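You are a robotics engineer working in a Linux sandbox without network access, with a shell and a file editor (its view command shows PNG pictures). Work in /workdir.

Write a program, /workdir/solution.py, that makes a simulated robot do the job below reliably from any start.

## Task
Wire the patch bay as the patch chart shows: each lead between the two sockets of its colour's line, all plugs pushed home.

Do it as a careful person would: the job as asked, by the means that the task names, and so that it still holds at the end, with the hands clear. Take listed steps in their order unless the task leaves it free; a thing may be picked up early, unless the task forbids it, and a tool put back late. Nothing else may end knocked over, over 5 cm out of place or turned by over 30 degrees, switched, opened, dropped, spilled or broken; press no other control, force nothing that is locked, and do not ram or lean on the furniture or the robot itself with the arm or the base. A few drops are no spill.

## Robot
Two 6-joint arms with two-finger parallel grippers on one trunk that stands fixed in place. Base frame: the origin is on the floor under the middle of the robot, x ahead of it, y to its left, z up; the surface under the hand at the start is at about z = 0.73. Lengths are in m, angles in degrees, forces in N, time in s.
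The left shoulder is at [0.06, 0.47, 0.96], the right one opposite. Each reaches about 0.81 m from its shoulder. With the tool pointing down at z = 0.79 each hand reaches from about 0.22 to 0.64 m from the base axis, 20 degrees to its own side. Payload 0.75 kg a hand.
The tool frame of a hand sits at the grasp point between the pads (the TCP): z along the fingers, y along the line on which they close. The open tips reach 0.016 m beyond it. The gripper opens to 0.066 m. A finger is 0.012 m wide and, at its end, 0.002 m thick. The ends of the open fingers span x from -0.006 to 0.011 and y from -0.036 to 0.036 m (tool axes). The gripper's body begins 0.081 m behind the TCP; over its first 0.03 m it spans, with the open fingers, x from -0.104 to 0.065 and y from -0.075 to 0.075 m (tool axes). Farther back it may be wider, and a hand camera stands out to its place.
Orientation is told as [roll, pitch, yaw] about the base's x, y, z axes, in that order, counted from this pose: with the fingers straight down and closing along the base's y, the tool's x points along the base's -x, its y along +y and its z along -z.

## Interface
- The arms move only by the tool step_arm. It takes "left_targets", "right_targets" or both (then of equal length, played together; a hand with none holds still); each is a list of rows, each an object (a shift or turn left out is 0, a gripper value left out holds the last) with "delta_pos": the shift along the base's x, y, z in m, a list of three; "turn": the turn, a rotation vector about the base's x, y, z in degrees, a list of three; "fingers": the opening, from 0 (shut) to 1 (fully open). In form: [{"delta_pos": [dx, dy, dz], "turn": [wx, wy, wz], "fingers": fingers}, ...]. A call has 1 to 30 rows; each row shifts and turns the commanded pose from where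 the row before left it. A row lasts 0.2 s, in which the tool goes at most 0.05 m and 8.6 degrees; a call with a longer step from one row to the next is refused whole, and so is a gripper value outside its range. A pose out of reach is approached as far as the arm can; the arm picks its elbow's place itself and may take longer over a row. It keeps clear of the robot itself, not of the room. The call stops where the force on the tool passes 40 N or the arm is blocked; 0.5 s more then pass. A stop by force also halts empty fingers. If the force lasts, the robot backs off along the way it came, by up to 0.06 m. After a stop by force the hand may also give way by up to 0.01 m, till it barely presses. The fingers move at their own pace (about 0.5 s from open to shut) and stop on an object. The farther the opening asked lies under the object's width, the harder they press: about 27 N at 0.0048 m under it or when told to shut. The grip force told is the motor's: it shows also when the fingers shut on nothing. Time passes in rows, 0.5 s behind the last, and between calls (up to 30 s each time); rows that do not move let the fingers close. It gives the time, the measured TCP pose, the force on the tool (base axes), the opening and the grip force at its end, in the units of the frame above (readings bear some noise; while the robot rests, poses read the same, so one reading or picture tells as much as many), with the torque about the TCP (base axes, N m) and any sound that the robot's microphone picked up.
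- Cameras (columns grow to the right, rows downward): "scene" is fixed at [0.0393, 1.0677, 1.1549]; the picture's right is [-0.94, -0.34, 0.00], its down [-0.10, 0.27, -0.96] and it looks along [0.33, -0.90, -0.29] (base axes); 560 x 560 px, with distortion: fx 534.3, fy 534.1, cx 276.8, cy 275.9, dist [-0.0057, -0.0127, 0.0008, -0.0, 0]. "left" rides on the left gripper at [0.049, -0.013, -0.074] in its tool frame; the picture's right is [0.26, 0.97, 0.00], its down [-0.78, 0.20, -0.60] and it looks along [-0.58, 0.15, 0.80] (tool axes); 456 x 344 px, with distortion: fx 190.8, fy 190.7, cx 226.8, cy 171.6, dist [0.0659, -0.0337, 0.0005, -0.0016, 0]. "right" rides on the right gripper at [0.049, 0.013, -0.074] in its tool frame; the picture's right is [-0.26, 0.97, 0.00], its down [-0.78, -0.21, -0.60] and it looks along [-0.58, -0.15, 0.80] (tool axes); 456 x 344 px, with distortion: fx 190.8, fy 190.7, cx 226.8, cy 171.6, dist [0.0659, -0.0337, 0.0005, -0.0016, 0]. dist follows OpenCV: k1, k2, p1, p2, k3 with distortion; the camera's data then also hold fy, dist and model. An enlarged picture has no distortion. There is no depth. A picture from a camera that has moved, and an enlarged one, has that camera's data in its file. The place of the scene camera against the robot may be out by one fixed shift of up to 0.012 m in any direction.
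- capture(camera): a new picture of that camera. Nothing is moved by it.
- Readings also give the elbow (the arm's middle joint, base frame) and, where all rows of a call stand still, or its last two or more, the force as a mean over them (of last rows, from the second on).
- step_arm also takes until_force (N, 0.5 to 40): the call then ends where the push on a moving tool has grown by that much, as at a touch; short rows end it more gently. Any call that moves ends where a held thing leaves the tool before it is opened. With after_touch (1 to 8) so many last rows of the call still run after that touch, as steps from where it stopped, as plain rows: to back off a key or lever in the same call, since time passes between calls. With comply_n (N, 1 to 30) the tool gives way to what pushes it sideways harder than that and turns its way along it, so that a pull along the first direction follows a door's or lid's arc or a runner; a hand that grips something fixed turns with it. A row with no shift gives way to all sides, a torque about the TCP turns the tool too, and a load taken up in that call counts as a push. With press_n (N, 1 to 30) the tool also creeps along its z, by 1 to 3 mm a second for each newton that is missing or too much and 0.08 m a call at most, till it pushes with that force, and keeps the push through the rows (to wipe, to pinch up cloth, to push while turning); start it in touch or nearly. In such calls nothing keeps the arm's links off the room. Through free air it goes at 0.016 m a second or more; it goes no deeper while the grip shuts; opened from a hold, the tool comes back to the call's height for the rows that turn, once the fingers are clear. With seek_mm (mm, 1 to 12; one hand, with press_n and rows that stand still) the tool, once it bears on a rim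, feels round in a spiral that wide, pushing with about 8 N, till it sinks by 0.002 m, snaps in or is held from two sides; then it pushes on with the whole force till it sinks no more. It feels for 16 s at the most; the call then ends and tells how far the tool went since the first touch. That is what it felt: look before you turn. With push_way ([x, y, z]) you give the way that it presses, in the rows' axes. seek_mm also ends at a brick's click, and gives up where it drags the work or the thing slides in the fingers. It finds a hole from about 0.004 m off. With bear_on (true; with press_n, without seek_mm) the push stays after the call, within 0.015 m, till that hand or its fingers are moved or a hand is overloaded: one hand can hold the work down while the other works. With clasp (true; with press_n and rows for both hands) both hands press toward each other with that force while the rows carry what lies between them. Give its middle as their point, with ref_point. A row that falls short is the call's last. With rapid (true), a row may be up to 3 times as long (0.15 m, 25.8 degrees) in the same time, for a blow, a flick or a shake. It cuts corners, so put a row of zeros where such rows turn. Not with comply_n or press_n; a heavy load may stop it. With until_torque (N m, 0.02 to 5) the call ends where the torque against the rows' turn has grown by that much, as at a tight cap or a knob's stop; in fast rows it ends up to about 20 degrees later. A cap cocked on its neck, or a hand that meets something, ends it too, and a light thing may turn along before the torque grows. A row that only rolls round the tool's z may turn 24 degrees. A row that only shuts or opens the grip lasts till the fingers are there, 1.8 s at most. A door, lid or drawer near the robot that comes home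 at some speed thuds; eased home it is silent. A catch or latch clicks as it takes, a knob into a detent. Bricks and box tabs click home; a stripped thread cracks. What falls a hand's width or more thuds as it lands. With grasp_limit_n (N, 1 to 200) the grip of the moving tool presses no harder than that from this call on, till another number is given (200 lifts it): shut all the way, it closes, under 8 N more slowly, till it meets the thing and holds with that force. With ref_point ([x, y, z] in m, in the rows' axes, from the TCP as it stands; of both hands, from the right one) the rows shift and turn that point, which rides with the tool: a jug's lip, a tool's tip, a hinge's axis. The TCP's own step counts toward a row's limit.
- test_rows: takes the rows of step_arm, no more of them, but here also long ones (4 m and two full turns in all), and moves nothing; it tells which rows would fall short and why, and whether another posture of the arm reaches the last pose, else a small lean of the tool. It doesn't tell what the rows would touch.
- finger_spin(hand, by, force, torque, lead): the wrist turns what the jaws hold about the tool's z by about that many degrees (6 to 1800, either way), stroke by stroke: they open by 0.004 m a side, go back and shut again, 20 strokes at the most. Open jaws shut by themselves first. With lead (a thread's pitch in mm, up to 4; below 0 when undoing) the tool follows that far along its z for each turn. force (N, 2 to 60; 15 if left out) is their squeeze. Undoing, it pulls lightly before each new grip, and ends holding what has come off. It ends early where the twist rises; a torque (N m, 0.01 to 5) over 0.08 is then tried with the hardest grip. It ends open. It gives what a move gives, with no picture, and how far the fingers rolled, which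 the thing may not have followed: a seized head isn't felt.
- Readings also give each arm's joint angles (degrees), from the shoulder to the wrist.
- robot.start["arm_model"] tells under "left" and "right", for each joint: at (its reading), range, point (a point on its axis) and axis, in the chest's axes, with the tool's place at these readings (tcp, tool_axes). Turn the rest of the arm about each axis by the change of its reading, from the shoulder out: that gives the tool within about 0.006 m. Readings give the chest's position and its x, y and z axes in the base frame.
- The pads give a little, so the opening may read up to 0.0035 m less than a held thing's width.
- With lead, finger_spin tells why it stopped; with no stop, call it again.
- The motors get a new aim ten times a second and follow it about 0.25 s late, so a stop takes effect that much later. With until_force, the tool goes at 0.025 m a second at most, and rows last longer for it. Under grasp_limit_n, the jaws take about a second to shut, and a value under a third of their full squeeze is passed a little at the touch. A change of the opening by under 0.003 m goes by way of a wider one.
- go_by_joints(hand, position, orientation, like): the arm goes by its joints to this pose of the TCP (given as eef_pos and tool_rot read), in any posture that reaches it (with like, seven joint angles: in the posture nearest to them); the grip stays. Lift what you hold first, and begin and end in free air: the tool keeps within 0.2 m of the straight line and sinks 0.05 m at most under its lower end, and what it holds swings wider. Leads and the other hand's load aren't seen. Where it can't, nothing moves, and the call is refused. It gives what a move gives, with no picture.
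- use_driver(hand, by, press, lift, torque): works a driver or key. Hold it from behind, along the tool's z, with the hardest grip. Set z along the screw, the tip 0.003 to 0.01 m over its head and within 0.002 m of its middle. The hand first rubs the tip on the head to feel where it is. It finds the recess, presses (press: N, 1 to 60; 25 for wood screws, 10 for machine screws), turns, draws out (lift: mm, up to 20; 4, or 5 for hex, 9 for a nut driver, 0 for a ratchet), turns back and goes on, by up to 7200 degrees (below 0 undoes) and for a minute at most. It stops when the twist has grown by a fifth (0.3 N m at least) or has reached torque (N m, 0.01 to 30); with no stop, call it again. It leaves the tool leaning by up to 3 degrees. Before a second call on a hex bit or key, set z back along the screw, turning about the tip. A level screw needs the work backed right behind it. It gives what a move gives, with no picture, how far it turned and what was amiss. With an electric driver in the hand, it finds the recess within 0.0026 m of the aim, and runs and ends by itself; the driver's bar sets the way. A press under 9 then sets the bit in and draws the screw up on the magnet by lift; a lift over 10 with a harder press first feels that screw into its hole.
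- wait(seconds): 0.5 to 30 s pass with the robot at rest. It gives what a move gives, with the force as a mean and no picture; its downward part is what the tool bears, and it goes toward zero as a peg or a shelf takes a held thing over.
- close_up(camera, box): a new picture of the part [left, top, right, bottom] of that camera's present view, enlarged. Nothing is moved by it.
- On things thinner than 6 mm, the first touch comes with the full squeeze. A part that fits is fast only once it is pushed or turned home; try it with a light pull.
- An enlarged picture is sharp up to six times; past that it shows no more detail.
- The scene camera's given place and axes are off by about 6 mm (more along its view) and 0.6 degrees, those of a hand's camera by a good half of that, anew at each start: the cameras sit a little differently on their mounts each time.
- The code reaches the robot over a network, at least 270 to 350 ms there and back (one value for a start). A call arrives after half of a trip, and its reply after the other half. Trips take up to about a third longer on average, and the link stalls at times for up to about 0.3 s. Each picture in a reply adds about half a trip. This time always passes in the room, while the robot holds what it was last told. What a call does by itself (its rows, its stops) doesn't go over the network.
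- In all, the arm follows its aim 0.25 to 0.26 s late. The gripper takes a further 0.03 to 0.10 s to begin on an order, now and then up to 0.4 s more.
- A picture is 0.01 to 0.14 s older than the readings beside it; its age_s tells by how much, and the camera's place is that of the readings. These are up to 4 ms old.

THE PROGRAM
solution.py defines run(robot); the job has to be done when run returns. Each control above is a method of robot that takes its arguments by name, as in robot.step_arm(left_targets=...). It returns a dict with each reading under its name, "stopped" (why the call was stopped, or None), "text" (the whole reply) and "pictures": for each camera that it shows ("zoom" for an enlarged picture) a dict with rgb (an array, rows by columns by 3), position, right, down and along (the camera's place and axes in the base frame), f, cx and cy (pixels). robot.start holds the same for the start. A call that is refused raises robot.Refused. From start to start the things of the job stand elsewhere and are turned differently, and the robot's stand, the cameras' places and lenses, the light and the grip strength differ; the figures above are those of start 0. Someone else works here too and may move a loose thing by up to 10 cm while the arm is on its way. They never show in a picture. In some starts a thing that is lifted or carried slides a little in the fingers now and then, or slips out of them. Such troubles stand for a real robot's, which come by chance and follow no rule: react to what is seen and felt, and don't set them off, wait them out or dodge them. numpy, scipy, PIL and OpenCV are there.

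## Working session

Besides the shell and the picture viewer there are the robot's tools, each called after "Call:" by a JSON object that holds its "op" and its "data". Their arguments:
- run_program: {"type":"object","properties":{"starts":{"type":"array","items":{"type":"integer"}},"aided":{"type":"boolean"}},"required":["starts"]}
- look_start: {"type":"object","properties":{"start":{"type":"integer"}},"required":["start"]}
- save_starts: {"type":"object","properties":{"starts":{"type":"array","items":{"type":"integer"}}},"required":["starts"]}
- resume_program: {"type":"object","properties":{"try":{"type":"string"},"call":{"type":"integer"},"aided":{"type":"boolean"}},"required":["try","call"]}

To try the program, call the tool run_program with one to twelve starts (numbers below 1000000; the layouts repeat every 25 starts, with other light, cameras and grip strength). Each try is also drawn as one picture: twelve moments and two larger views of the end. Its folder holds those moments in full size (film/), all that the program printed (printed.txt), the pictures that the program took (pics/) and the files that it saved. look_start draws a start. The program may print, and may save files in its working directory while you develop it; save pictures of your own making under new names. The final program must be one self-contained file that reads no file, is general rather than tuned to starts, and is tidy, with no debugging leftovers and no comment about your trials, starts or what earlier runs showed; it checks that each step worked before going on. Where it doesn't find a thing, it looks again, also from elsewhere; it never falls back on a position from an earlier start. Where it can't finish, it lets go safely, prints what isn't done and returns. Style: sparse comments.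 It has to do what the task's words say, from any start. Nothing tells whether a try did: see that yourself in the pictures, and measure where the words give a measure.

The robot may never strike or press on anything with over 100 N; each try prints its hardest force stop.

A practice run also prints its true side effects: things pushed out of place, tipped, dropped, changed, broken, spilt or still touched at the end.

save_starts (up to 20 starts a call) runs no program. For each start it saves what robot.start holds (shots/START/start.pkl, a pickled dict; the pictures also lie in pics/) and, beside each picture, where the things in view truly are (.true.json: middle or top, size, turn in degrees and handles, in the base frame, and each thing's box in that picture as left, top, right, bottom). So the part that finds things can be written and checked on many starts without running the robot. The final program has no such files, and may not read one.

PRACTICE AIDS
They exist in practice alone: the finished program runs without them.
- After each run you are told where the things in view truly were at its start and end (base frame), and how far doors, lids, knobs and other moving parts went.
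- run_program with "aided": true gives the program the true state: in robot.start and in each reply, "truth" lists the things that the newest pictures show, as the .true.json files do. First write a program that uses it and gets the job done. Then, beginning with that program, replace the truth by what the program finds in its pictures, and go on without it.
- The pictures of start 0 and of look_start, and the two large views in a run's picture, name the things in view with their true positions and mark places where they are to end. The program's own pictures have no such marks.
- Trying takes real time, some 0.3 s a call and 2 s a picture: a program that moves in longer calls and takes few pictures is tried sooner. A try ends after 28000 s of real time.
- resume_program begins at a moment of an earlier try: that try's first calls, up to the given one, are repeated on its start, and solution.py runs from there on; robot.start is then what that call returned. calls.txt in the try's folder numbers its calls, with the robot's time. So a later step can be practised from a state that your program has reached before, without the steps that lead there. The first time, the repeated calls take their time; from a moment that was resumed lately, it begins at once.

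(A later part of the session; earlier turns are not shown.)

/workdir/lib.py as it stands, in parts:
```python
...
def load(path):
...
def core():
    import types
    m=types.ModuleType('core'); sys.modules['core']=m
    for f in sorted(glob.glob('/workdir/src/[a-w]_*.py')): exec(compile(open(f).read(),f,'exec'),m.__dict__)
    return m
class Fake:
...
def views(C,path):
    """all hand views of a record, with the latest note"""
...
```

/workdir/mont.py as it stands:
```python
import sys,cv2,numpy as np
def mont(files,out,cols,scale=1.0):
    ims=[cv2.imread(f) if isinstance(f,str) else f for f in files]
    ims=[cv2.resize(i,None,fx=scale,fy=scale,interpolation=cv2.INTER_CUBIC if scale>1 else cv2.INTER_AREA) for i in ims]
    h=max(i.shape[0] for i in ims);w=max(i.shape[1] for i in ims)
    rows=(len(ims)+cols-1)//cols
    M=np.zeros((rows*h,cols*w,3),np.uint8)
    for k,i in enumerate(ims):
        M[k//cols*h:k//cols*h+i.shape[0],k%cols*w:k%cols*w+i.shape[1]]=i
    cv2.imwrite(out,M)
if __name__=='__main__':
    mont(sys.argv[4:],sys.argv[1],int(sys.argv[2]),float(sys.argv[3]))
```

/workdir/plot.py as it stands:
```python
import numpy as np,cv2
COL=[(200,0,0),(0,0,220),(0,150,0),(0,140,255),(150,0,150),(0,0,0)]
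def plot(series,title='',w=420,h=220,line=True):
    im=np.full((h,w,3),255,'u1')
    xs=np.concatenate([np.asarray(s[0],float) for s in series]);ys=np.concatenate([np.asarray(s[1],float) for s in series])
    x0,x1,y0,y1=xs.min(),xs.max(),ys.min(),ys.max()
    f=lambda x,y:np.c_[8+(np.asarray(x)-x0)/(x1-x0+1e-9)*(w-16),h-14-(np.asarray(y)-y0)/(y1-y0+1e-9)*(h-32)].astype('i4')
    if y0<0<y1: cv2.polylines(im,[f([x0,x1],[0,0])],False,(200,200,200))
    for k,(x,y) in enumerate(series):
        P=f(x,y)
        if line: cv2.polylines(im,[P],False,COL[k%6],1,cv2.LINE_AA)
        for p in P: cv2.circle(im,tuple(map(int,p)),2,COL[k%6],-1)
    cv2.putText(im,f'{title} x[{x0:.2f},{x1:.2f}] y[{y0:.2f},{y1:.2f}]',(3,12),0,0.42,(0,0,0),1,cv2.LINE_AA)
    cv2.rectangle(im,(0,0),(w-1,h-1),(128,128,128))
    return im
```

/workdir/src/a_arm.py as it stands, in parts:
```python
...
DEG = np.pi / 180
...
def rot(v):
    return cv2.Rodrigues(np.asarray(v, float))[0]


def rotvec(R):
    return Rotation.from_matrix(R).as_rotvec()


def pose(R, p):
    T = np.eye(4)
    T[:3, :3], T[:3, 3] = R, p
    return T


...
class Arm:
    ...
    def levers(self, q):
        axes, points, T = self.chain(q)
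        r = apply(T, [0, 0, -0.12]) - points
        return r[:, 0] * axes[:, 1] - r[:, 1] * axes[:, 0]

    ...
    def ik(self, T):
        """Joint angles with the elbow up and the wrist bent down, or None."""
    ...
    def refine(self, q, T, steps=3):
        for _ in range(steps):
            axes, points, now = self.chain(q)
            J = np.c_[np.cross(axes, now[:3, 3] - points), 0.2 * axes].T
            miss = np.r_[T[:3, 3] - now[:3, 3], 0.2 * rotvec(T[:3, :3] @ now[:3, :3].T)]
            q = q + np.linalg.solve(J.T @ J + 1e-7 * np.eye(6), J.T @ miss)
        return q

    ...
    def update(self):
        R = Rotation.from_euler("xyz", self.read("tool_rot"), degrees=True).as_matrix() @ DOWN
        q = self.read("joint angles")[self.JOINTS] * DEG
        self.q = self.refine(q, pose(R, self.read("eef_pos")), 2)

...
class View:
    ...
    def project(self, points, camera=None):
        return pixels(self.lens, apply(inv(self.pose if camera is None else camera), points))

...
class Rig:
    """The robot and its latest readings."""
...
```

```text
truly, at the start (base frame, m): red patch lead middle [0.407, 0.268, 0.733]; red patch plug middle [0.445, 0.174, 0.737], turned -171.0 degrees; red patch plug middle [0.401, 0.167, 0.737], turned -171.0 degrees; yellow patch lead middle [0.297, -0.283, 0.733]; yellow patch plug middle [0.307, -0.182, 0.737], turned -18.0 degrees; yellow patch plug middle [0.348, -0.196, 0.737], turned -18.0 degrees; green patch lead middle [0.482, 0.366, 0.733]; green patch plug middle [0.52, 0.272, 0.737], turned -170.0 degrees; green patch plug middle [0.476, 0.265, 0.737], turned -170.0 degrees; blue patch lead middle [0.448, -0.295, 0.733]; blue patch plug middle [0.402, -0.205, 0.737], turned 14.0 degrees; blue patch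 plug middle [0.445, -0.194, 0.737], turned 14.0 degrees; orange patch lead middle [0.333, 0.24, 0.733]; orange patch plug middle [0.357, 0.142, 0.737], turned -179.0 degrees; orange patch plug middle [0.313, 0.141, 0.737], turned -179.0 degrees; white patch lead middle [0.276, 0.11, 0.733]
truly, at the end (base frame, m): red patch lead middle [0.407, 0.268, 0.733]; red patch plug middle [0.445, 0.174, 0.737], turned -171.0 degrees; red patch plug middle [0.401, 0.167, 0.737], turned -171.0 degrees; yellow patch lead middle [0.297, -0.283, 0.733]; yellow patch plug middle [0.307, -0.182, 0.737], turned -18.0 degrees; yellow patch plug middle [0.348, -0.196, 0.737], turned -18.0 degrees; green patch lead middle [0.482, 0.366, 0.733]; green patch plug middle [0.52, 0.272, 0.737], turned -170.0 degrees; green patch plug middle [0.476, 0.265, 0.737], turned -170.0 degrees; blue patch lead middle [0.448, -0.295, 0.733]; blue patch plug middle [0.402, -0.205, 0.737], turned 14.0 degrees; blue patch plug middle [0.445, -0.194, 0.737], turned 14.0 degrees; orange patch lead middle [0.333, 0.24, 0.733]; orange patch plug middle [0.357, 0.142, 0.737], turned -179.0 degrees; orange patch plug middle [0.313, 0.141, 0.737], turned -179.0 degrees; white patch lead middle [0.276, 0.11, 0.733]
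tabA [-0.0007 -0.0003 -0.0061] 40.913409099047804
tabB [-0.0012 -0.0011 -0.0009] 39.694804453506876
tabC [ 0.0026  0.0024 -0.004 ] 26.63298768598864
bay [ 0.0002  0.0013 -0.0004] 31.174921537142417
chart [-0.0007 -0.0025  0.0069] 12.977291806055447
[[0.4, -0.7, -1.6, np.float64(0.3)], [2.5, -1.6, 3.2, np.float64(0.7)], [-0.0, 1.7, 0.4, np.float64(0.4)], [-1.0, 2.7, -0.9, np.float64(0.5)]]
[[-1.6, -1.7, 0.7, np.float64(0.2)], [0.3, 0.5, -0.4, np.float64(0.4)], [0.4, 1.0, -0.5, np.float64(0.8)], [0.4, -1.5, -1.0, np.float64(0.4)]]
[[0.3, 1.9, -1.0, np.float64(1.0)], [-0.0, -0.5, 0.4, np.float64(0.7)], [0.4, -0.9, 2.0, np.float64(0.6)], [-0.5, -0.3, 0.5, np.float64(0.6)]]
[[-0.2, 0.2, -1.1, np.float64(0.3)], [0.4, 0.6, 0.5, np.float64(0.1)], [1.2, -1.4, 1.0, np.float64(0.6)], [-0.1, -0.3, 0.3, np.float64(0.2)]]
zero [[-0.1, -0.3, 0.2], [-0.1, -0.4, 0.2], [-0.2, -0.4, 0.2], [-0.2, -0.5, 0.2]]
tabA [-0.0007  0.0028 -0.0061] 40.933172463079856
tabB [ 0.     -0.0014 -0.0003] 39.66819650590896
tabC [-0.0014 -0.     -0.0024] 26.57317678667797
bay [ 0.002  -0.0002  0.0004] 31.106567893342287
[[-0.5, 1.4, -0.2, np.float64(0.2)], [0.2, 0.4, -0.2, np.float64(0.3)], [-0.5, 0.5, -0.7, np.float64(0.3)], [-0.6, -0.3, -0.5, np.float64(0.3)]]
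[[-0.3, -1.7, -0.9, np.float64(0.4)], [1.0, 0.8, 0.4, np.float64(0.2)], [1.0, 0.9, 0.5, np.float64(0.2)], [-0.7, 0.4, -1.4, np.float64(0.3)]]
[[0.2, -0.5, 0.0, np.float64(0.3)], [-2.3, 0.1, -0.2, np.float64(0.5)], [-2.1, -0.1, 0.0, np.float64(0.2)], [0.4, 1.0, 0.6, np.float64(0.4)]]
[[0.6, -0.4, 0.5, np.float64(0.3)], [1.3, 0.2, -0.0, np.float64(0.2)], [-0.4, -1.0, -0.6, np.float64(0.2)], [-0.8, 0.3, -0.3, np.float64(0.2)]]
zero [[-0.5, 1.3, 0.5], [-0.4, 1.5, 0.7], [-0.3, 1.7, 0.9], [-0.1, 1.8, 0.9]]

start 20: the program ran to its end; ended at 108 s after 87 calls; force stops 0; side effects: none; picture: runs/007_start20/film.png
truly, at the start (base frame, m): red patch lead middle [0.452, 0.362, 0.737]; red patch plug middle [0.454, 0.265, 0.738], turned 8.0 degrees; red patch plug middle [0.385, 0.299, 0.737], turned -53.0 degrees; yellow patch lead middle [0.331, -0.328, 0.733]; yellow patch plug middle [0.314, -0.227, 0.737], turned -1.0 degrees; yellow patch plug middle [0.356, -0.231, 0.737], turned -2.0 degrees; green patch lead middle [0.42, 0.219, 0.733]; green patch plug middle [0.412, 0.155, 0.737], turned -163.0 degrees; green patch plug middle [0.37, 0.142, 0.737], turned -163.0 degrees; blue patch lead middle [0.434, -0.309, 0.737]; blue patch plug middle [0.421, -0.213, 0.737], turned -166.0 degrees; blue patch plug middle [0.463, -0.22, 0.739], turned 155.0 degrees; orange patch lead middle [0.341, 0.341, 0.733]; orange patch plug middle [0.34, 0.239, 0.737], turned 168.0 degrees; orange patch plug middle [0.297, 0.25, 0.737], turned 166.0 degrees; white patch lead middle [0.353, 0.001, 0.733]
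truly, at the end (base frame, m): red patch lead middle [0.452, 0.362, 0.737]; red patch plug middle [0.454, 0.265, 0.738], turned 8.0 degrees; red patch plug middle [0.385, 0.299, 0.737], turned -53.0 degrees; yellow patch lead middle [0.331, -0.328, 0.733]; yellow patch plug middle [0.314, -0.227, 0.737], turned -1.0 degrees; yellow patch plug middle [0.356, -0.231, 0.737], turned -2.0 degrees; green patch lead middle [0.42, 0.219, 0.733]; green patch plug middle [0.412, 0.155, 0.737], turned -163.0 degrees; green patch plug middle [0.37, 0.142, 0.737], turned -163.0 degrees; blue patch lead middle [0.434, -0.309, 0.737]; blue patch plug middle [0.421, -0.213, 0.737], turned -166.0 degrees; blue patch plug middle [0.463, -0.22, 0.739], turned 155.0 degrees; orange patch lead middle [0.341, 0.341, 0.733]; orange patch plug middle [0.34, 0.239, 0.737], turned 168.0 degrees; orange patch plug middle [0.297, 0.25, 0.737], turned 166.0 degrees; white patch lead middle [0.353, 0.001, 0.733]
tabA [-0.003   0.0001 -0.0009] 40.948290676419376
tabB [-0.     -0.0009 -0.0017] 39.68616952574315
tabC [ 0.0015  0.0011 -0.0031] 26.602284056670044
bay [-0.0004  0.0008 -0.0006] 31.144207433322322
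chart [ 0.001  -0.0023  0.0068] 13.027008378988612
[[0.0, -1.6, -1.1, np.float64(0.3)], [1.5, 0.2, -0.1, np.float64(0.4)], [2.3, 0.4, 0.8, np.float64(0.4)], [0.2, 0.6, -0.2, np.float64(0.3)]]
[[-1.3, 1.2, -1.0, np.float64(0.2)], [-1.1, 2.6, -1.2, np.float64(0.4)], [1.2, -1.2, 1.7, np.float64(0.3)], [0.6, -1.2, 0.5, np.float64(0.5)]]
[[-0.1, -0.2, 1.1, np.float64(0.2)], [0.2, -1.1, 0.2, np.float64(0.4)], [0.5, -0.4, 0.1, np.float64(0.2)], [-0.3, 0.4, -0.4, np.float64(0.3)]]
[[-0.5, 1.0, -1.1, np.float64(0.3)], [-0.5, 0.2, -0.2, np.float64(0.3)], [-0.4, -0.5, -0.2, np.float64(0.3)], [0.2, 0.2, 0.6, np.float64(0.2)]]
zero [[0.6, 0.2, 0.7], [0.6, 0.2, 1.0], [0.8, 0.1, 1.1], [0.9, 0.0, 1.2]]
tabA [-0.0016  0.0019 -0.0036] 40.94651596613486
tabB [ 0.0004 -0.0001 -0.0007] 39.68615221662239
tabC [ 0.0004 -0.001  -0.0034] 26.600181864436188
bay [ 0.0002 -0.0002 -0.    ] 31.142129787688425
[[-1.3, -0.3, 0.0, np.float64(0.5)], [0.9, 0.6, -0.1, np.float64(0.2)], [0.6, 0.4, -0.3, np.float64(0.3)], [-0.2, 1.1, -0.5, np.float64(0.5)]]
[[-0.2, -3.3, -0.2, np.float64(0.5)], [0.5, 0.4, -0.1, np.float64(0.3)], [0.3, 0.4, 0.3, np.float64(0.5)], [0.8, 1.4, 0.4, np.float64(0.2)]]
[[1.2, 0.8, -0.5, np.float64(0.6)], [-1.3, -1.1, -0.7, np.float64(0.3)], [-0.7, 1.2, -0.1, np.float64(0.5)], [-0.1, 0.1, 0.3, np.float64(0.3)]]
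[[-0.3, -0.2, 1.1, np.float64(0.3)], [0.4, -0.5, 0.9, np.float64(0.3)], [1.3, 0.7, 0.5, np.float64(0.3)], [0.1, -0.0, -0.6, np.float64(0.1)]]
zero [[-0.5, -0.9, -0.7], [-0.7, -1.0, -0.8], [-0.8, -1.1, -0.9], [-0.9, -1.2, -1.0]]

start 23: the program ran to its end; ended at 104 s after 87 calls; force stops 0; side effects: none; picture: runs/007_start23/film.png
truly, at the start (base frame, m): red patch lead middle [0.37, 0.305, 0.733]; red patch plug middle [0.394, 0.207, 0.737], turned -179.0 degrees; red patch plug middle [0.35, 0.206, 0.737], turned -179.0 degrees; yellow patch lead middle [0.3, -0.322, 0.733]; yellow patch plug middle [0.273, -0.224, 0.737], turned 3.0 degrees; yellow patch plug middle [0.317, -0.222, 0.737], turned 3.0 degrees; green patch lead middle [0.455, 0.289, 0.733]; green patch plug middle [0.477, 0.19, 0.737], turned 180.0 degrees; green patch plug middle [0.433, 0.19, 0.737], turned -180.0 degrees; blue patch lead middle [0.361, -0.387, 0.733]; blue patch plug middle [0.354, -0.286, 0.737], turned -9.0 degrees; blue patch plug middle [0.398, -0.293, 0.737], turned -8.0 degrees; orange patch lead middle [0.375, 0.181, 0.738]; orange patch plug middle [0.411, 0.083, 0.737], turned 169.0 degrees; orange patch plug middle [0.367, 0.091, 0.737], turned 169.0 degrees; white patch lead middle [0.35, 0.048, 0.733]
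truly, at the end (base frame, m): red patch lead middle [0.37, 0.305, 0.733]; red patch plug middle [0.394, 0.207, 0.737], turned -179.0 degrees; yellow patch lead middle [0.3, -0.322, 0.733]; yellow patch plug middle [0.273, -0.224, 0.737], turned 3.0 degrees; yellow patch plug middle [0.317, -0.222, 0.737], turned 3.0 degrees; green patch lead middle [0.455, 0.289, 0.733]; green patch plug middle [0.477, 0.19, 0.737], turned 180.0 degrees; green patch plug middle [0.433, 0.19, 0.737], turned -180.0 degrees; blue patch lead middle [0.361, -0.387, 0.733]; blue patch plug middle [0.354, -0.286, 0.737], turned -9.0 degrees; blue patch plug middle [0.398, -0.293, 0.737], turned -8.0 degrees; orange patch plug middle [0.411, 0.083, 0.737], turned 169.0 degrees; orange patch plug middle [0.367, 0.091, 0.737], turned 169.0 degrees; white patch lead middle [0.35, 0.048, 0.733]; white patch plug middle [0.383, -0.051, 0.737], turned 169.0 degrees; white patch plug middle [0.34, -0.042, 0.737], turned 169.0 degrees
tabA [-0.0005 -0.0018 -0.0023] 40.93552626668617
tabB [-0.0014 -0.0013 -0.0004] 39.68056148712489
tabC [-0.0011  0.0005 -0.0033] 26.618584033618866
bay [0.0017 0.0022 0.0009] 31.166662076749965
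chart [ 0.0043 -0.0023  0.0066] 12.962100810235256
[[2.8, 2.1, -2.2, np.float64(0.5)], [2.6, 1.4, -0.6, np.float64(0.5)], [-0.8, 0.4, 1.1, np.float64(0.5)], [-0.9, 1.8, 0.4, np.float64(0.4)]]
[[-0.7, -1.3, 1.7, np.float64(0.4)], [-0.6, 0.8, -0.3, np.float64(0.3)], [0.1, 0.2, 0.4, np.float64(0.2)], [0.5, -1.2, 0.4, np.float64(0.2)]]
[[-0.8, 0.6, -0.5, np.float64(0.4)], [-1.2, -0.7, -0.9, np.float64(0.1)], [0.6, -1.0, 1.1, np.float64(0.3)], [1.2, -1.2, 0.4, np.float64(0.3)]]
[[-0.3, 1.4, -0.4, np.float64(0.2)], [-0.7, 3.9, -0.6, np.float64(0.6)], [-0.6, -1.2, 0.9, np.float64(0.1)], [-0.2, -1.1, 0.2, np.float64(0.4)]]
zero [[-0.3, -0.8, -0.1], [-0.4, -0.6, -0.3], [-0.6, -0.4, -0.5], [-0.7, -0.3, -0.7]]
tabA [ 0.0015 -0.0023 -0.0025] 40.93985659080542
tabB [-0.0019  0.0004 -0.0034] 39.68289602340679
tabC [ 0.002   0.0002 -0.004 ] 26.59309195310051
bay [-0.0025 -0.0013 -0.0017] 31.13003244588753
[[-1.1, 0.2, 0.7, np.float64(0.4)], [-1.4, 1.5, 0.5, np.float64(0.3)], [0.1, -0.7, 0.0, np.float64(0.2)], [-0.8, -1.0, -1.1, np.float64(0.3)]]
[[1.7, -0.3, 0.3, np.float64(0.4)], [1.1, 2.5, 0.2, np.float64(0.3)], [-1.2, -0.2, -0.5, np.float64(0.3)], [-2.7, -1.7, -0.9, np.float64(0.6)]]
[[-0.2, 0.2, 1.0, np.float64(0.3)], [-0.9, 0.4, -0.0, np.float64(0.4)], [-0.9, -0.5, -1.3, np.float64(0.1)], [0.8, 0.7, 0.5, np.float64(0.3)]]
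[[0.9, 0.2, 1.1, np.float64(0.1)], [1.7, 0.2, 1.5, np.float64(0.2)], [1.8, -0.3, 0.7, np.float64(0.6)], [0.2, -0.6, -0.7, np.float64(0.6)]]
zero [[-0.0, -0.7, -0.8], [-0.2, -0.8, -1.0], [-0.3, -0.8, -1.1], [-0.6, -0.9, -1.2]]
```

```bash
cd /workdir; cat > t2.py <<'E'
from lib import *
from mont import mont
C=core()
rig,V=views(C,'runs/007_start20/rec.pkl')
print([(v.tag,v.n) for v in V])
mont([v.rgb[::-1,::-1,::-1] for v in V[:12]],'v/a.png',4,1)
for s in (1,2,3,5):
    r=C.Rig(Fake(pickle.load(open(f'shots/{s}/start.pkl','rb'))))
    print([a.mount[:3,3] for a in r.arms],[C.rotvec(a.mount[:3,:3])/C.DEG for a in r.arms],r.arms[0].lens['f'],r.arms[0].size)
E
python3 t2.py
```

```text
[('tabA', 4), ('tabB', 6), ('tabC', 8), ('tabC', 9), ('tabC', 10), ('tabC', 11), ('bay', 13), ('bay', 14), ('chart', 16), ('chart', 17), ('tips', 20), ('tips', 22), ('tips', 24), ('tabA', 48), ('tabB', 50), ('tabC', 52), ('tabC', 53), ('tabC', 54), ('tabC', 55), ('bay', 57), ('bay', 58), ('tips', 61), ('tips', 63), ('tips', 65)]
[array([ 0.0489, -0.0121, -0.0737]), array([ 0.0492,  0.0124, -0.0747])] [array([-31.2076, -24.0347,  72.405 ]), array([-25.7346, -33.4118, 100.7772])] 190.8 (456, 344)
[array([ 0.0483, -0.0133, -0.0737]), array([ 0.0483,  0.0135, -0.0748])] [array([-31.1321, -24.061 ,  72.4325]), array([-25.6552, -33.4642, 100.7773])] 190.8 (456, 344)
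[array([ 0.0478, -0.0125, -0.0734]), array([ 0.0493,  0.0135, -0.0743])] [array([-31.113 , -23.9637,  72.4205]), array([-25.615 , -33.3621, 100.7596])] 190.8 (456, 344)
[array([ 0.0491, -0.0127, -0.0739]), array([ 0.0482,  0.012 , -0.0745])] [array([-31.1172, -23.931 ,  72.3576]), array([-25.6511, -33.3386, 100.7041])] 190.8 (456, 344)
```

View /workdir/v/a.png

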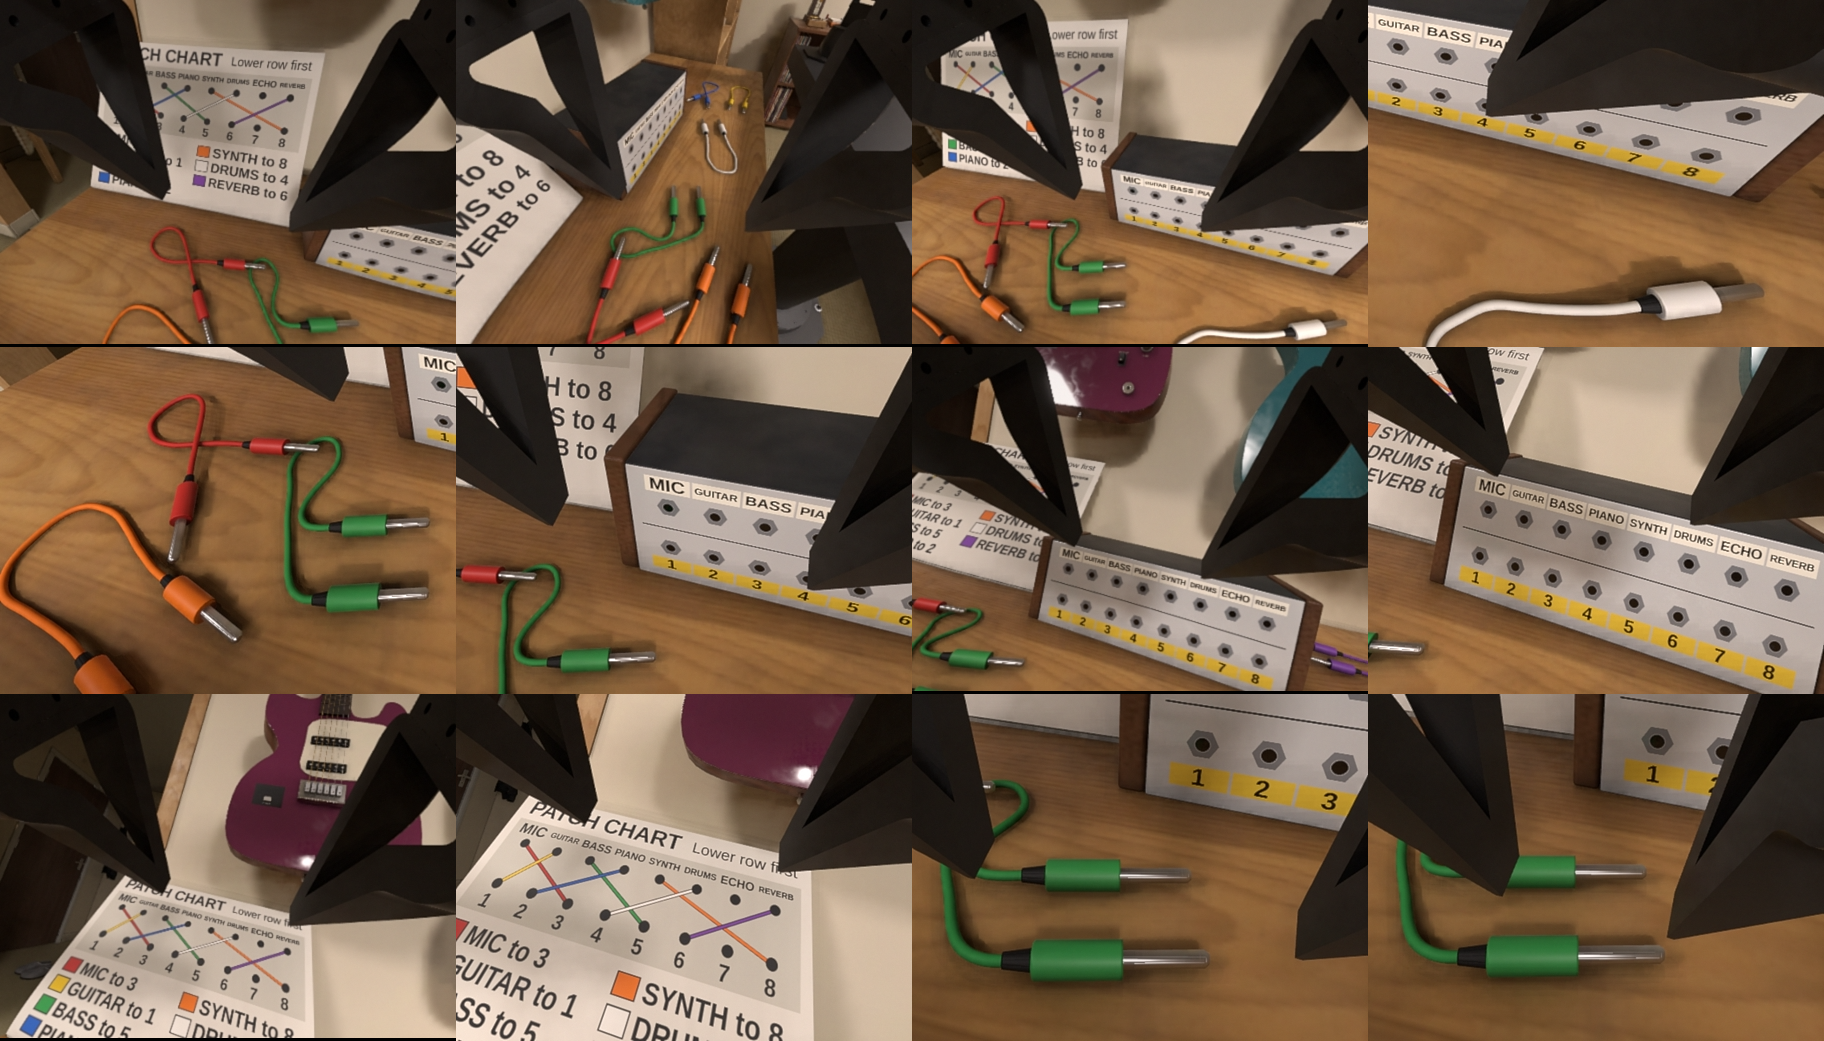

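```bash
cd /workdir; cat > t3.py <<'E'
from lib import *
from plot import plot
from mont import mont
C=core();DEG=C.DEG
D=[]
for f in sorted(glob.glob('runs/007_*/rec.pkl')):
    log=load(f);rig=C.Rig(Fake(log[0][2]))
    cmd={a.side:a.home.copy() for a in rig.arms};seq={a.side:[] for a in rig.arms}
    for name,args,r in log[1:]:
        if name!='step_arm': continue
        rig.state.update(r)
        for a in rig.arms:
            a.update()
            rows=args.get(a.side+'_targets')
            if rows:
                T=cmd[a.side];qs=[]
                for w in rows:
                    T=C.pose(C.rot(np.array(w.get('turn',[0,0,0]))*DEG)@T[:3,:3],T[:3,3]+w.get('delta_pos',[0,0,0]));qs.append(a.refine(a.ik(T),T,2))
                cmd[a.side]=T; seq[a.side].append((r['time'],np.array(qs)/DEG,a.q/DEG,a.levers(a.q)))
    D+=list(seq.values())
pickle.dump(D,open('dyn.pkl','wb'))
ims=[]
for j in range(6):
    ser=[];ser2=[]
    for s in D[:24:4]:
        F=s[-22:-1];e=np.array([x[1][-1,j]-x[2][j] for x in F]);dq=np.diff([x[2][j] for x in F]);dc=np.diff([x[1][-1,j] for x in F])
        ser.append((np.clip(dq,-.6,.6),e[1:]-np.mean(e)));ser2.append((dc,dq))
    ims+=[plot(ser,f'j{j} e vs dq',line=False),plot(ser2,f'j{j} dq vs dc',line=False)]
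mont(ims,'v/a.png',4)
rig,V=views(C,'runs/007_start20/rec.pkl')
print(np.array([v.swing[:3,3]*1000 for v in V]).round(1).tolist())
E
python3 t3.py
```

```text
[[-0.0, -0.7, 1.0], [0.2, -0.8, -0.6], [-0.3, -0.1, 0.2], [-0.5, -0.1, 0.2], [-0.5, -0.1, 0.2], [-0.6, -0.1, 0.1], [0.1, -0.2, 0.4], [0.1, -0.4, 0.4], [0.3, 0.3, -0.3], [0.5, 0.3, -0.4], [-0.2, -0.1, 0.1], [0.1, -0.1, -0.1], [0.1, -0.0, 0.0], [0.1, 0.2, 0.5], [0.7, -0.1, 0.5], [0.2, 0.4, 0.3], [0.3, 0.5, 0.3], [0.4, 0.5, 0.3], [0.5, 0.5, 0.2], [-0.0, 0.9, 0.8], [-0.2, 0.7, 0.9], [-0.0, 0.4, 0.0], [0.0, 0.6, 0.0], [-0.0, 0.6, 0.1]]
```

View /workdir/v/a.png

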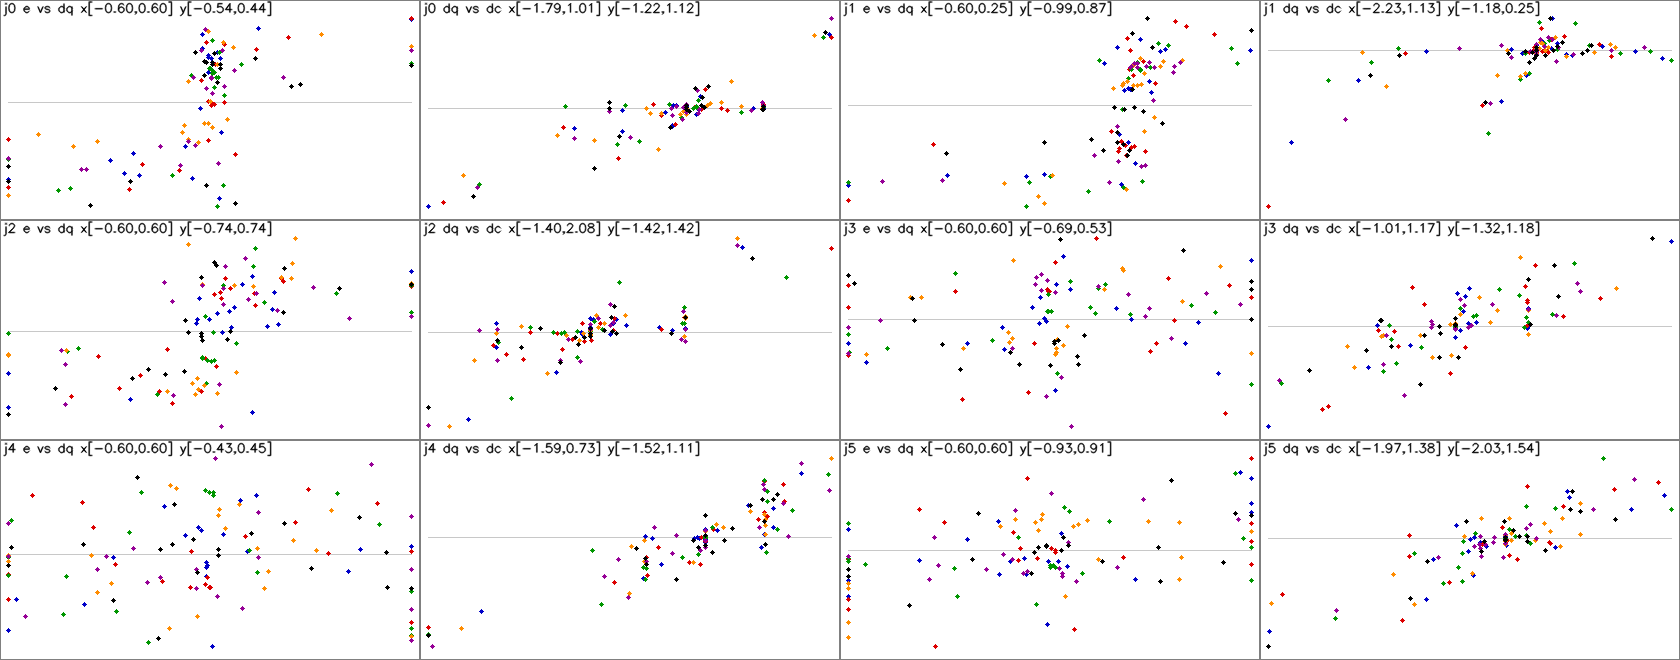

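```bash
cd /workdir; cat > t4.py <<'E'
from lib import *
from plot import plot
from mont import mont
D=pickle.load(open('dyn.pkl','rb'))
ims=[]
for j in (3,4,5):
    a=[];b=[];c=[]
    for s in D:
        F=s[-22:-5];e=np.array([x[1][-1,j]-x[2][j] for x in F]);dc=np.diff([x[1][-1] for x in F],axis=0)
        a.append(np.c_[np.linalg.norm(dc[:,:3],axis=1),np.diff(e),dc[:,j]]);e=e-e.mean();b.append(np.c_[e[:-1],e[1:]])
    a=np.concatenate(a);b=np.concatenate(b)
    print(j,'std e',b.std(0),'autocorr',np.corrcoef(b.T)[0,1],[a[(a[:,0]>l)&(a[:,0]<h),1].std().round(2) for l,h in((0,.15),(.15,.3),(.3,.7),(.7,1.2),(1.2,5))])
    s=D[0];F=s[-22:-1]
    ims.append(plot([([x[1][-1,j] for x in F],[x[2][j] for x in F])],f'j{j} q vs qc'))
    ims.append(plot([(a[:,2],a[:,1])],f'j{j} de vs dc',line=False))
mont(ims,'v/a.png',6,0.75)
E
python3 t4.py
```

```text
3 std e [0.2457 0.2434] autocorr 0.3117788029095258 [np.float64(0.22), np.float64(0.24), np.float64(0.31), np.float64(0.26), np.float64(0.3)]
4 std e [0.2082 0.2091] autocorr 0.20860101911631163 [np.float64(0.19), np.float64(0.24), np.float64(0.28), np.float64(0.25), np.float64(0.26)]
5 std e [0.3446 0.3401] autocorr 0.47566644553672666 [np.float64(0.24), np.float64(0.31), np.float64(0.34), np.float64(0.32), np.float64(0.4)]
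```

```bash
cd /workdir; cat > t5.py <<'E'
from lib import *
from mont import mont
C=core()
ims=[]
for s in (2,18):
    rig,V=views(C,f'runs/007_start{s}/rec.pkl')
    for v in V:
        if v.tag=='tips' and (s==2)==(v.arm.side=='left'):
            im=(255*(v.rgb[:,:,::-1]/255.)**0.6).astype('u1').copy()
            for sy in(-1,1):
                for x in(-0.006,0.011):
                    for z in(0.016,0):
                        p=v.project(np.array([x,sy*v.opening/2,z]),v.in_tool);cv2.circle(im,tuple(p.astype(int).tolist()),2,(0,0,255) if z else (0,255,0),-1)
            ims.append(im)
mont(ims,'v/a.png',3,1.2)
E
python3 t5.py
```

```text
(no output)
```

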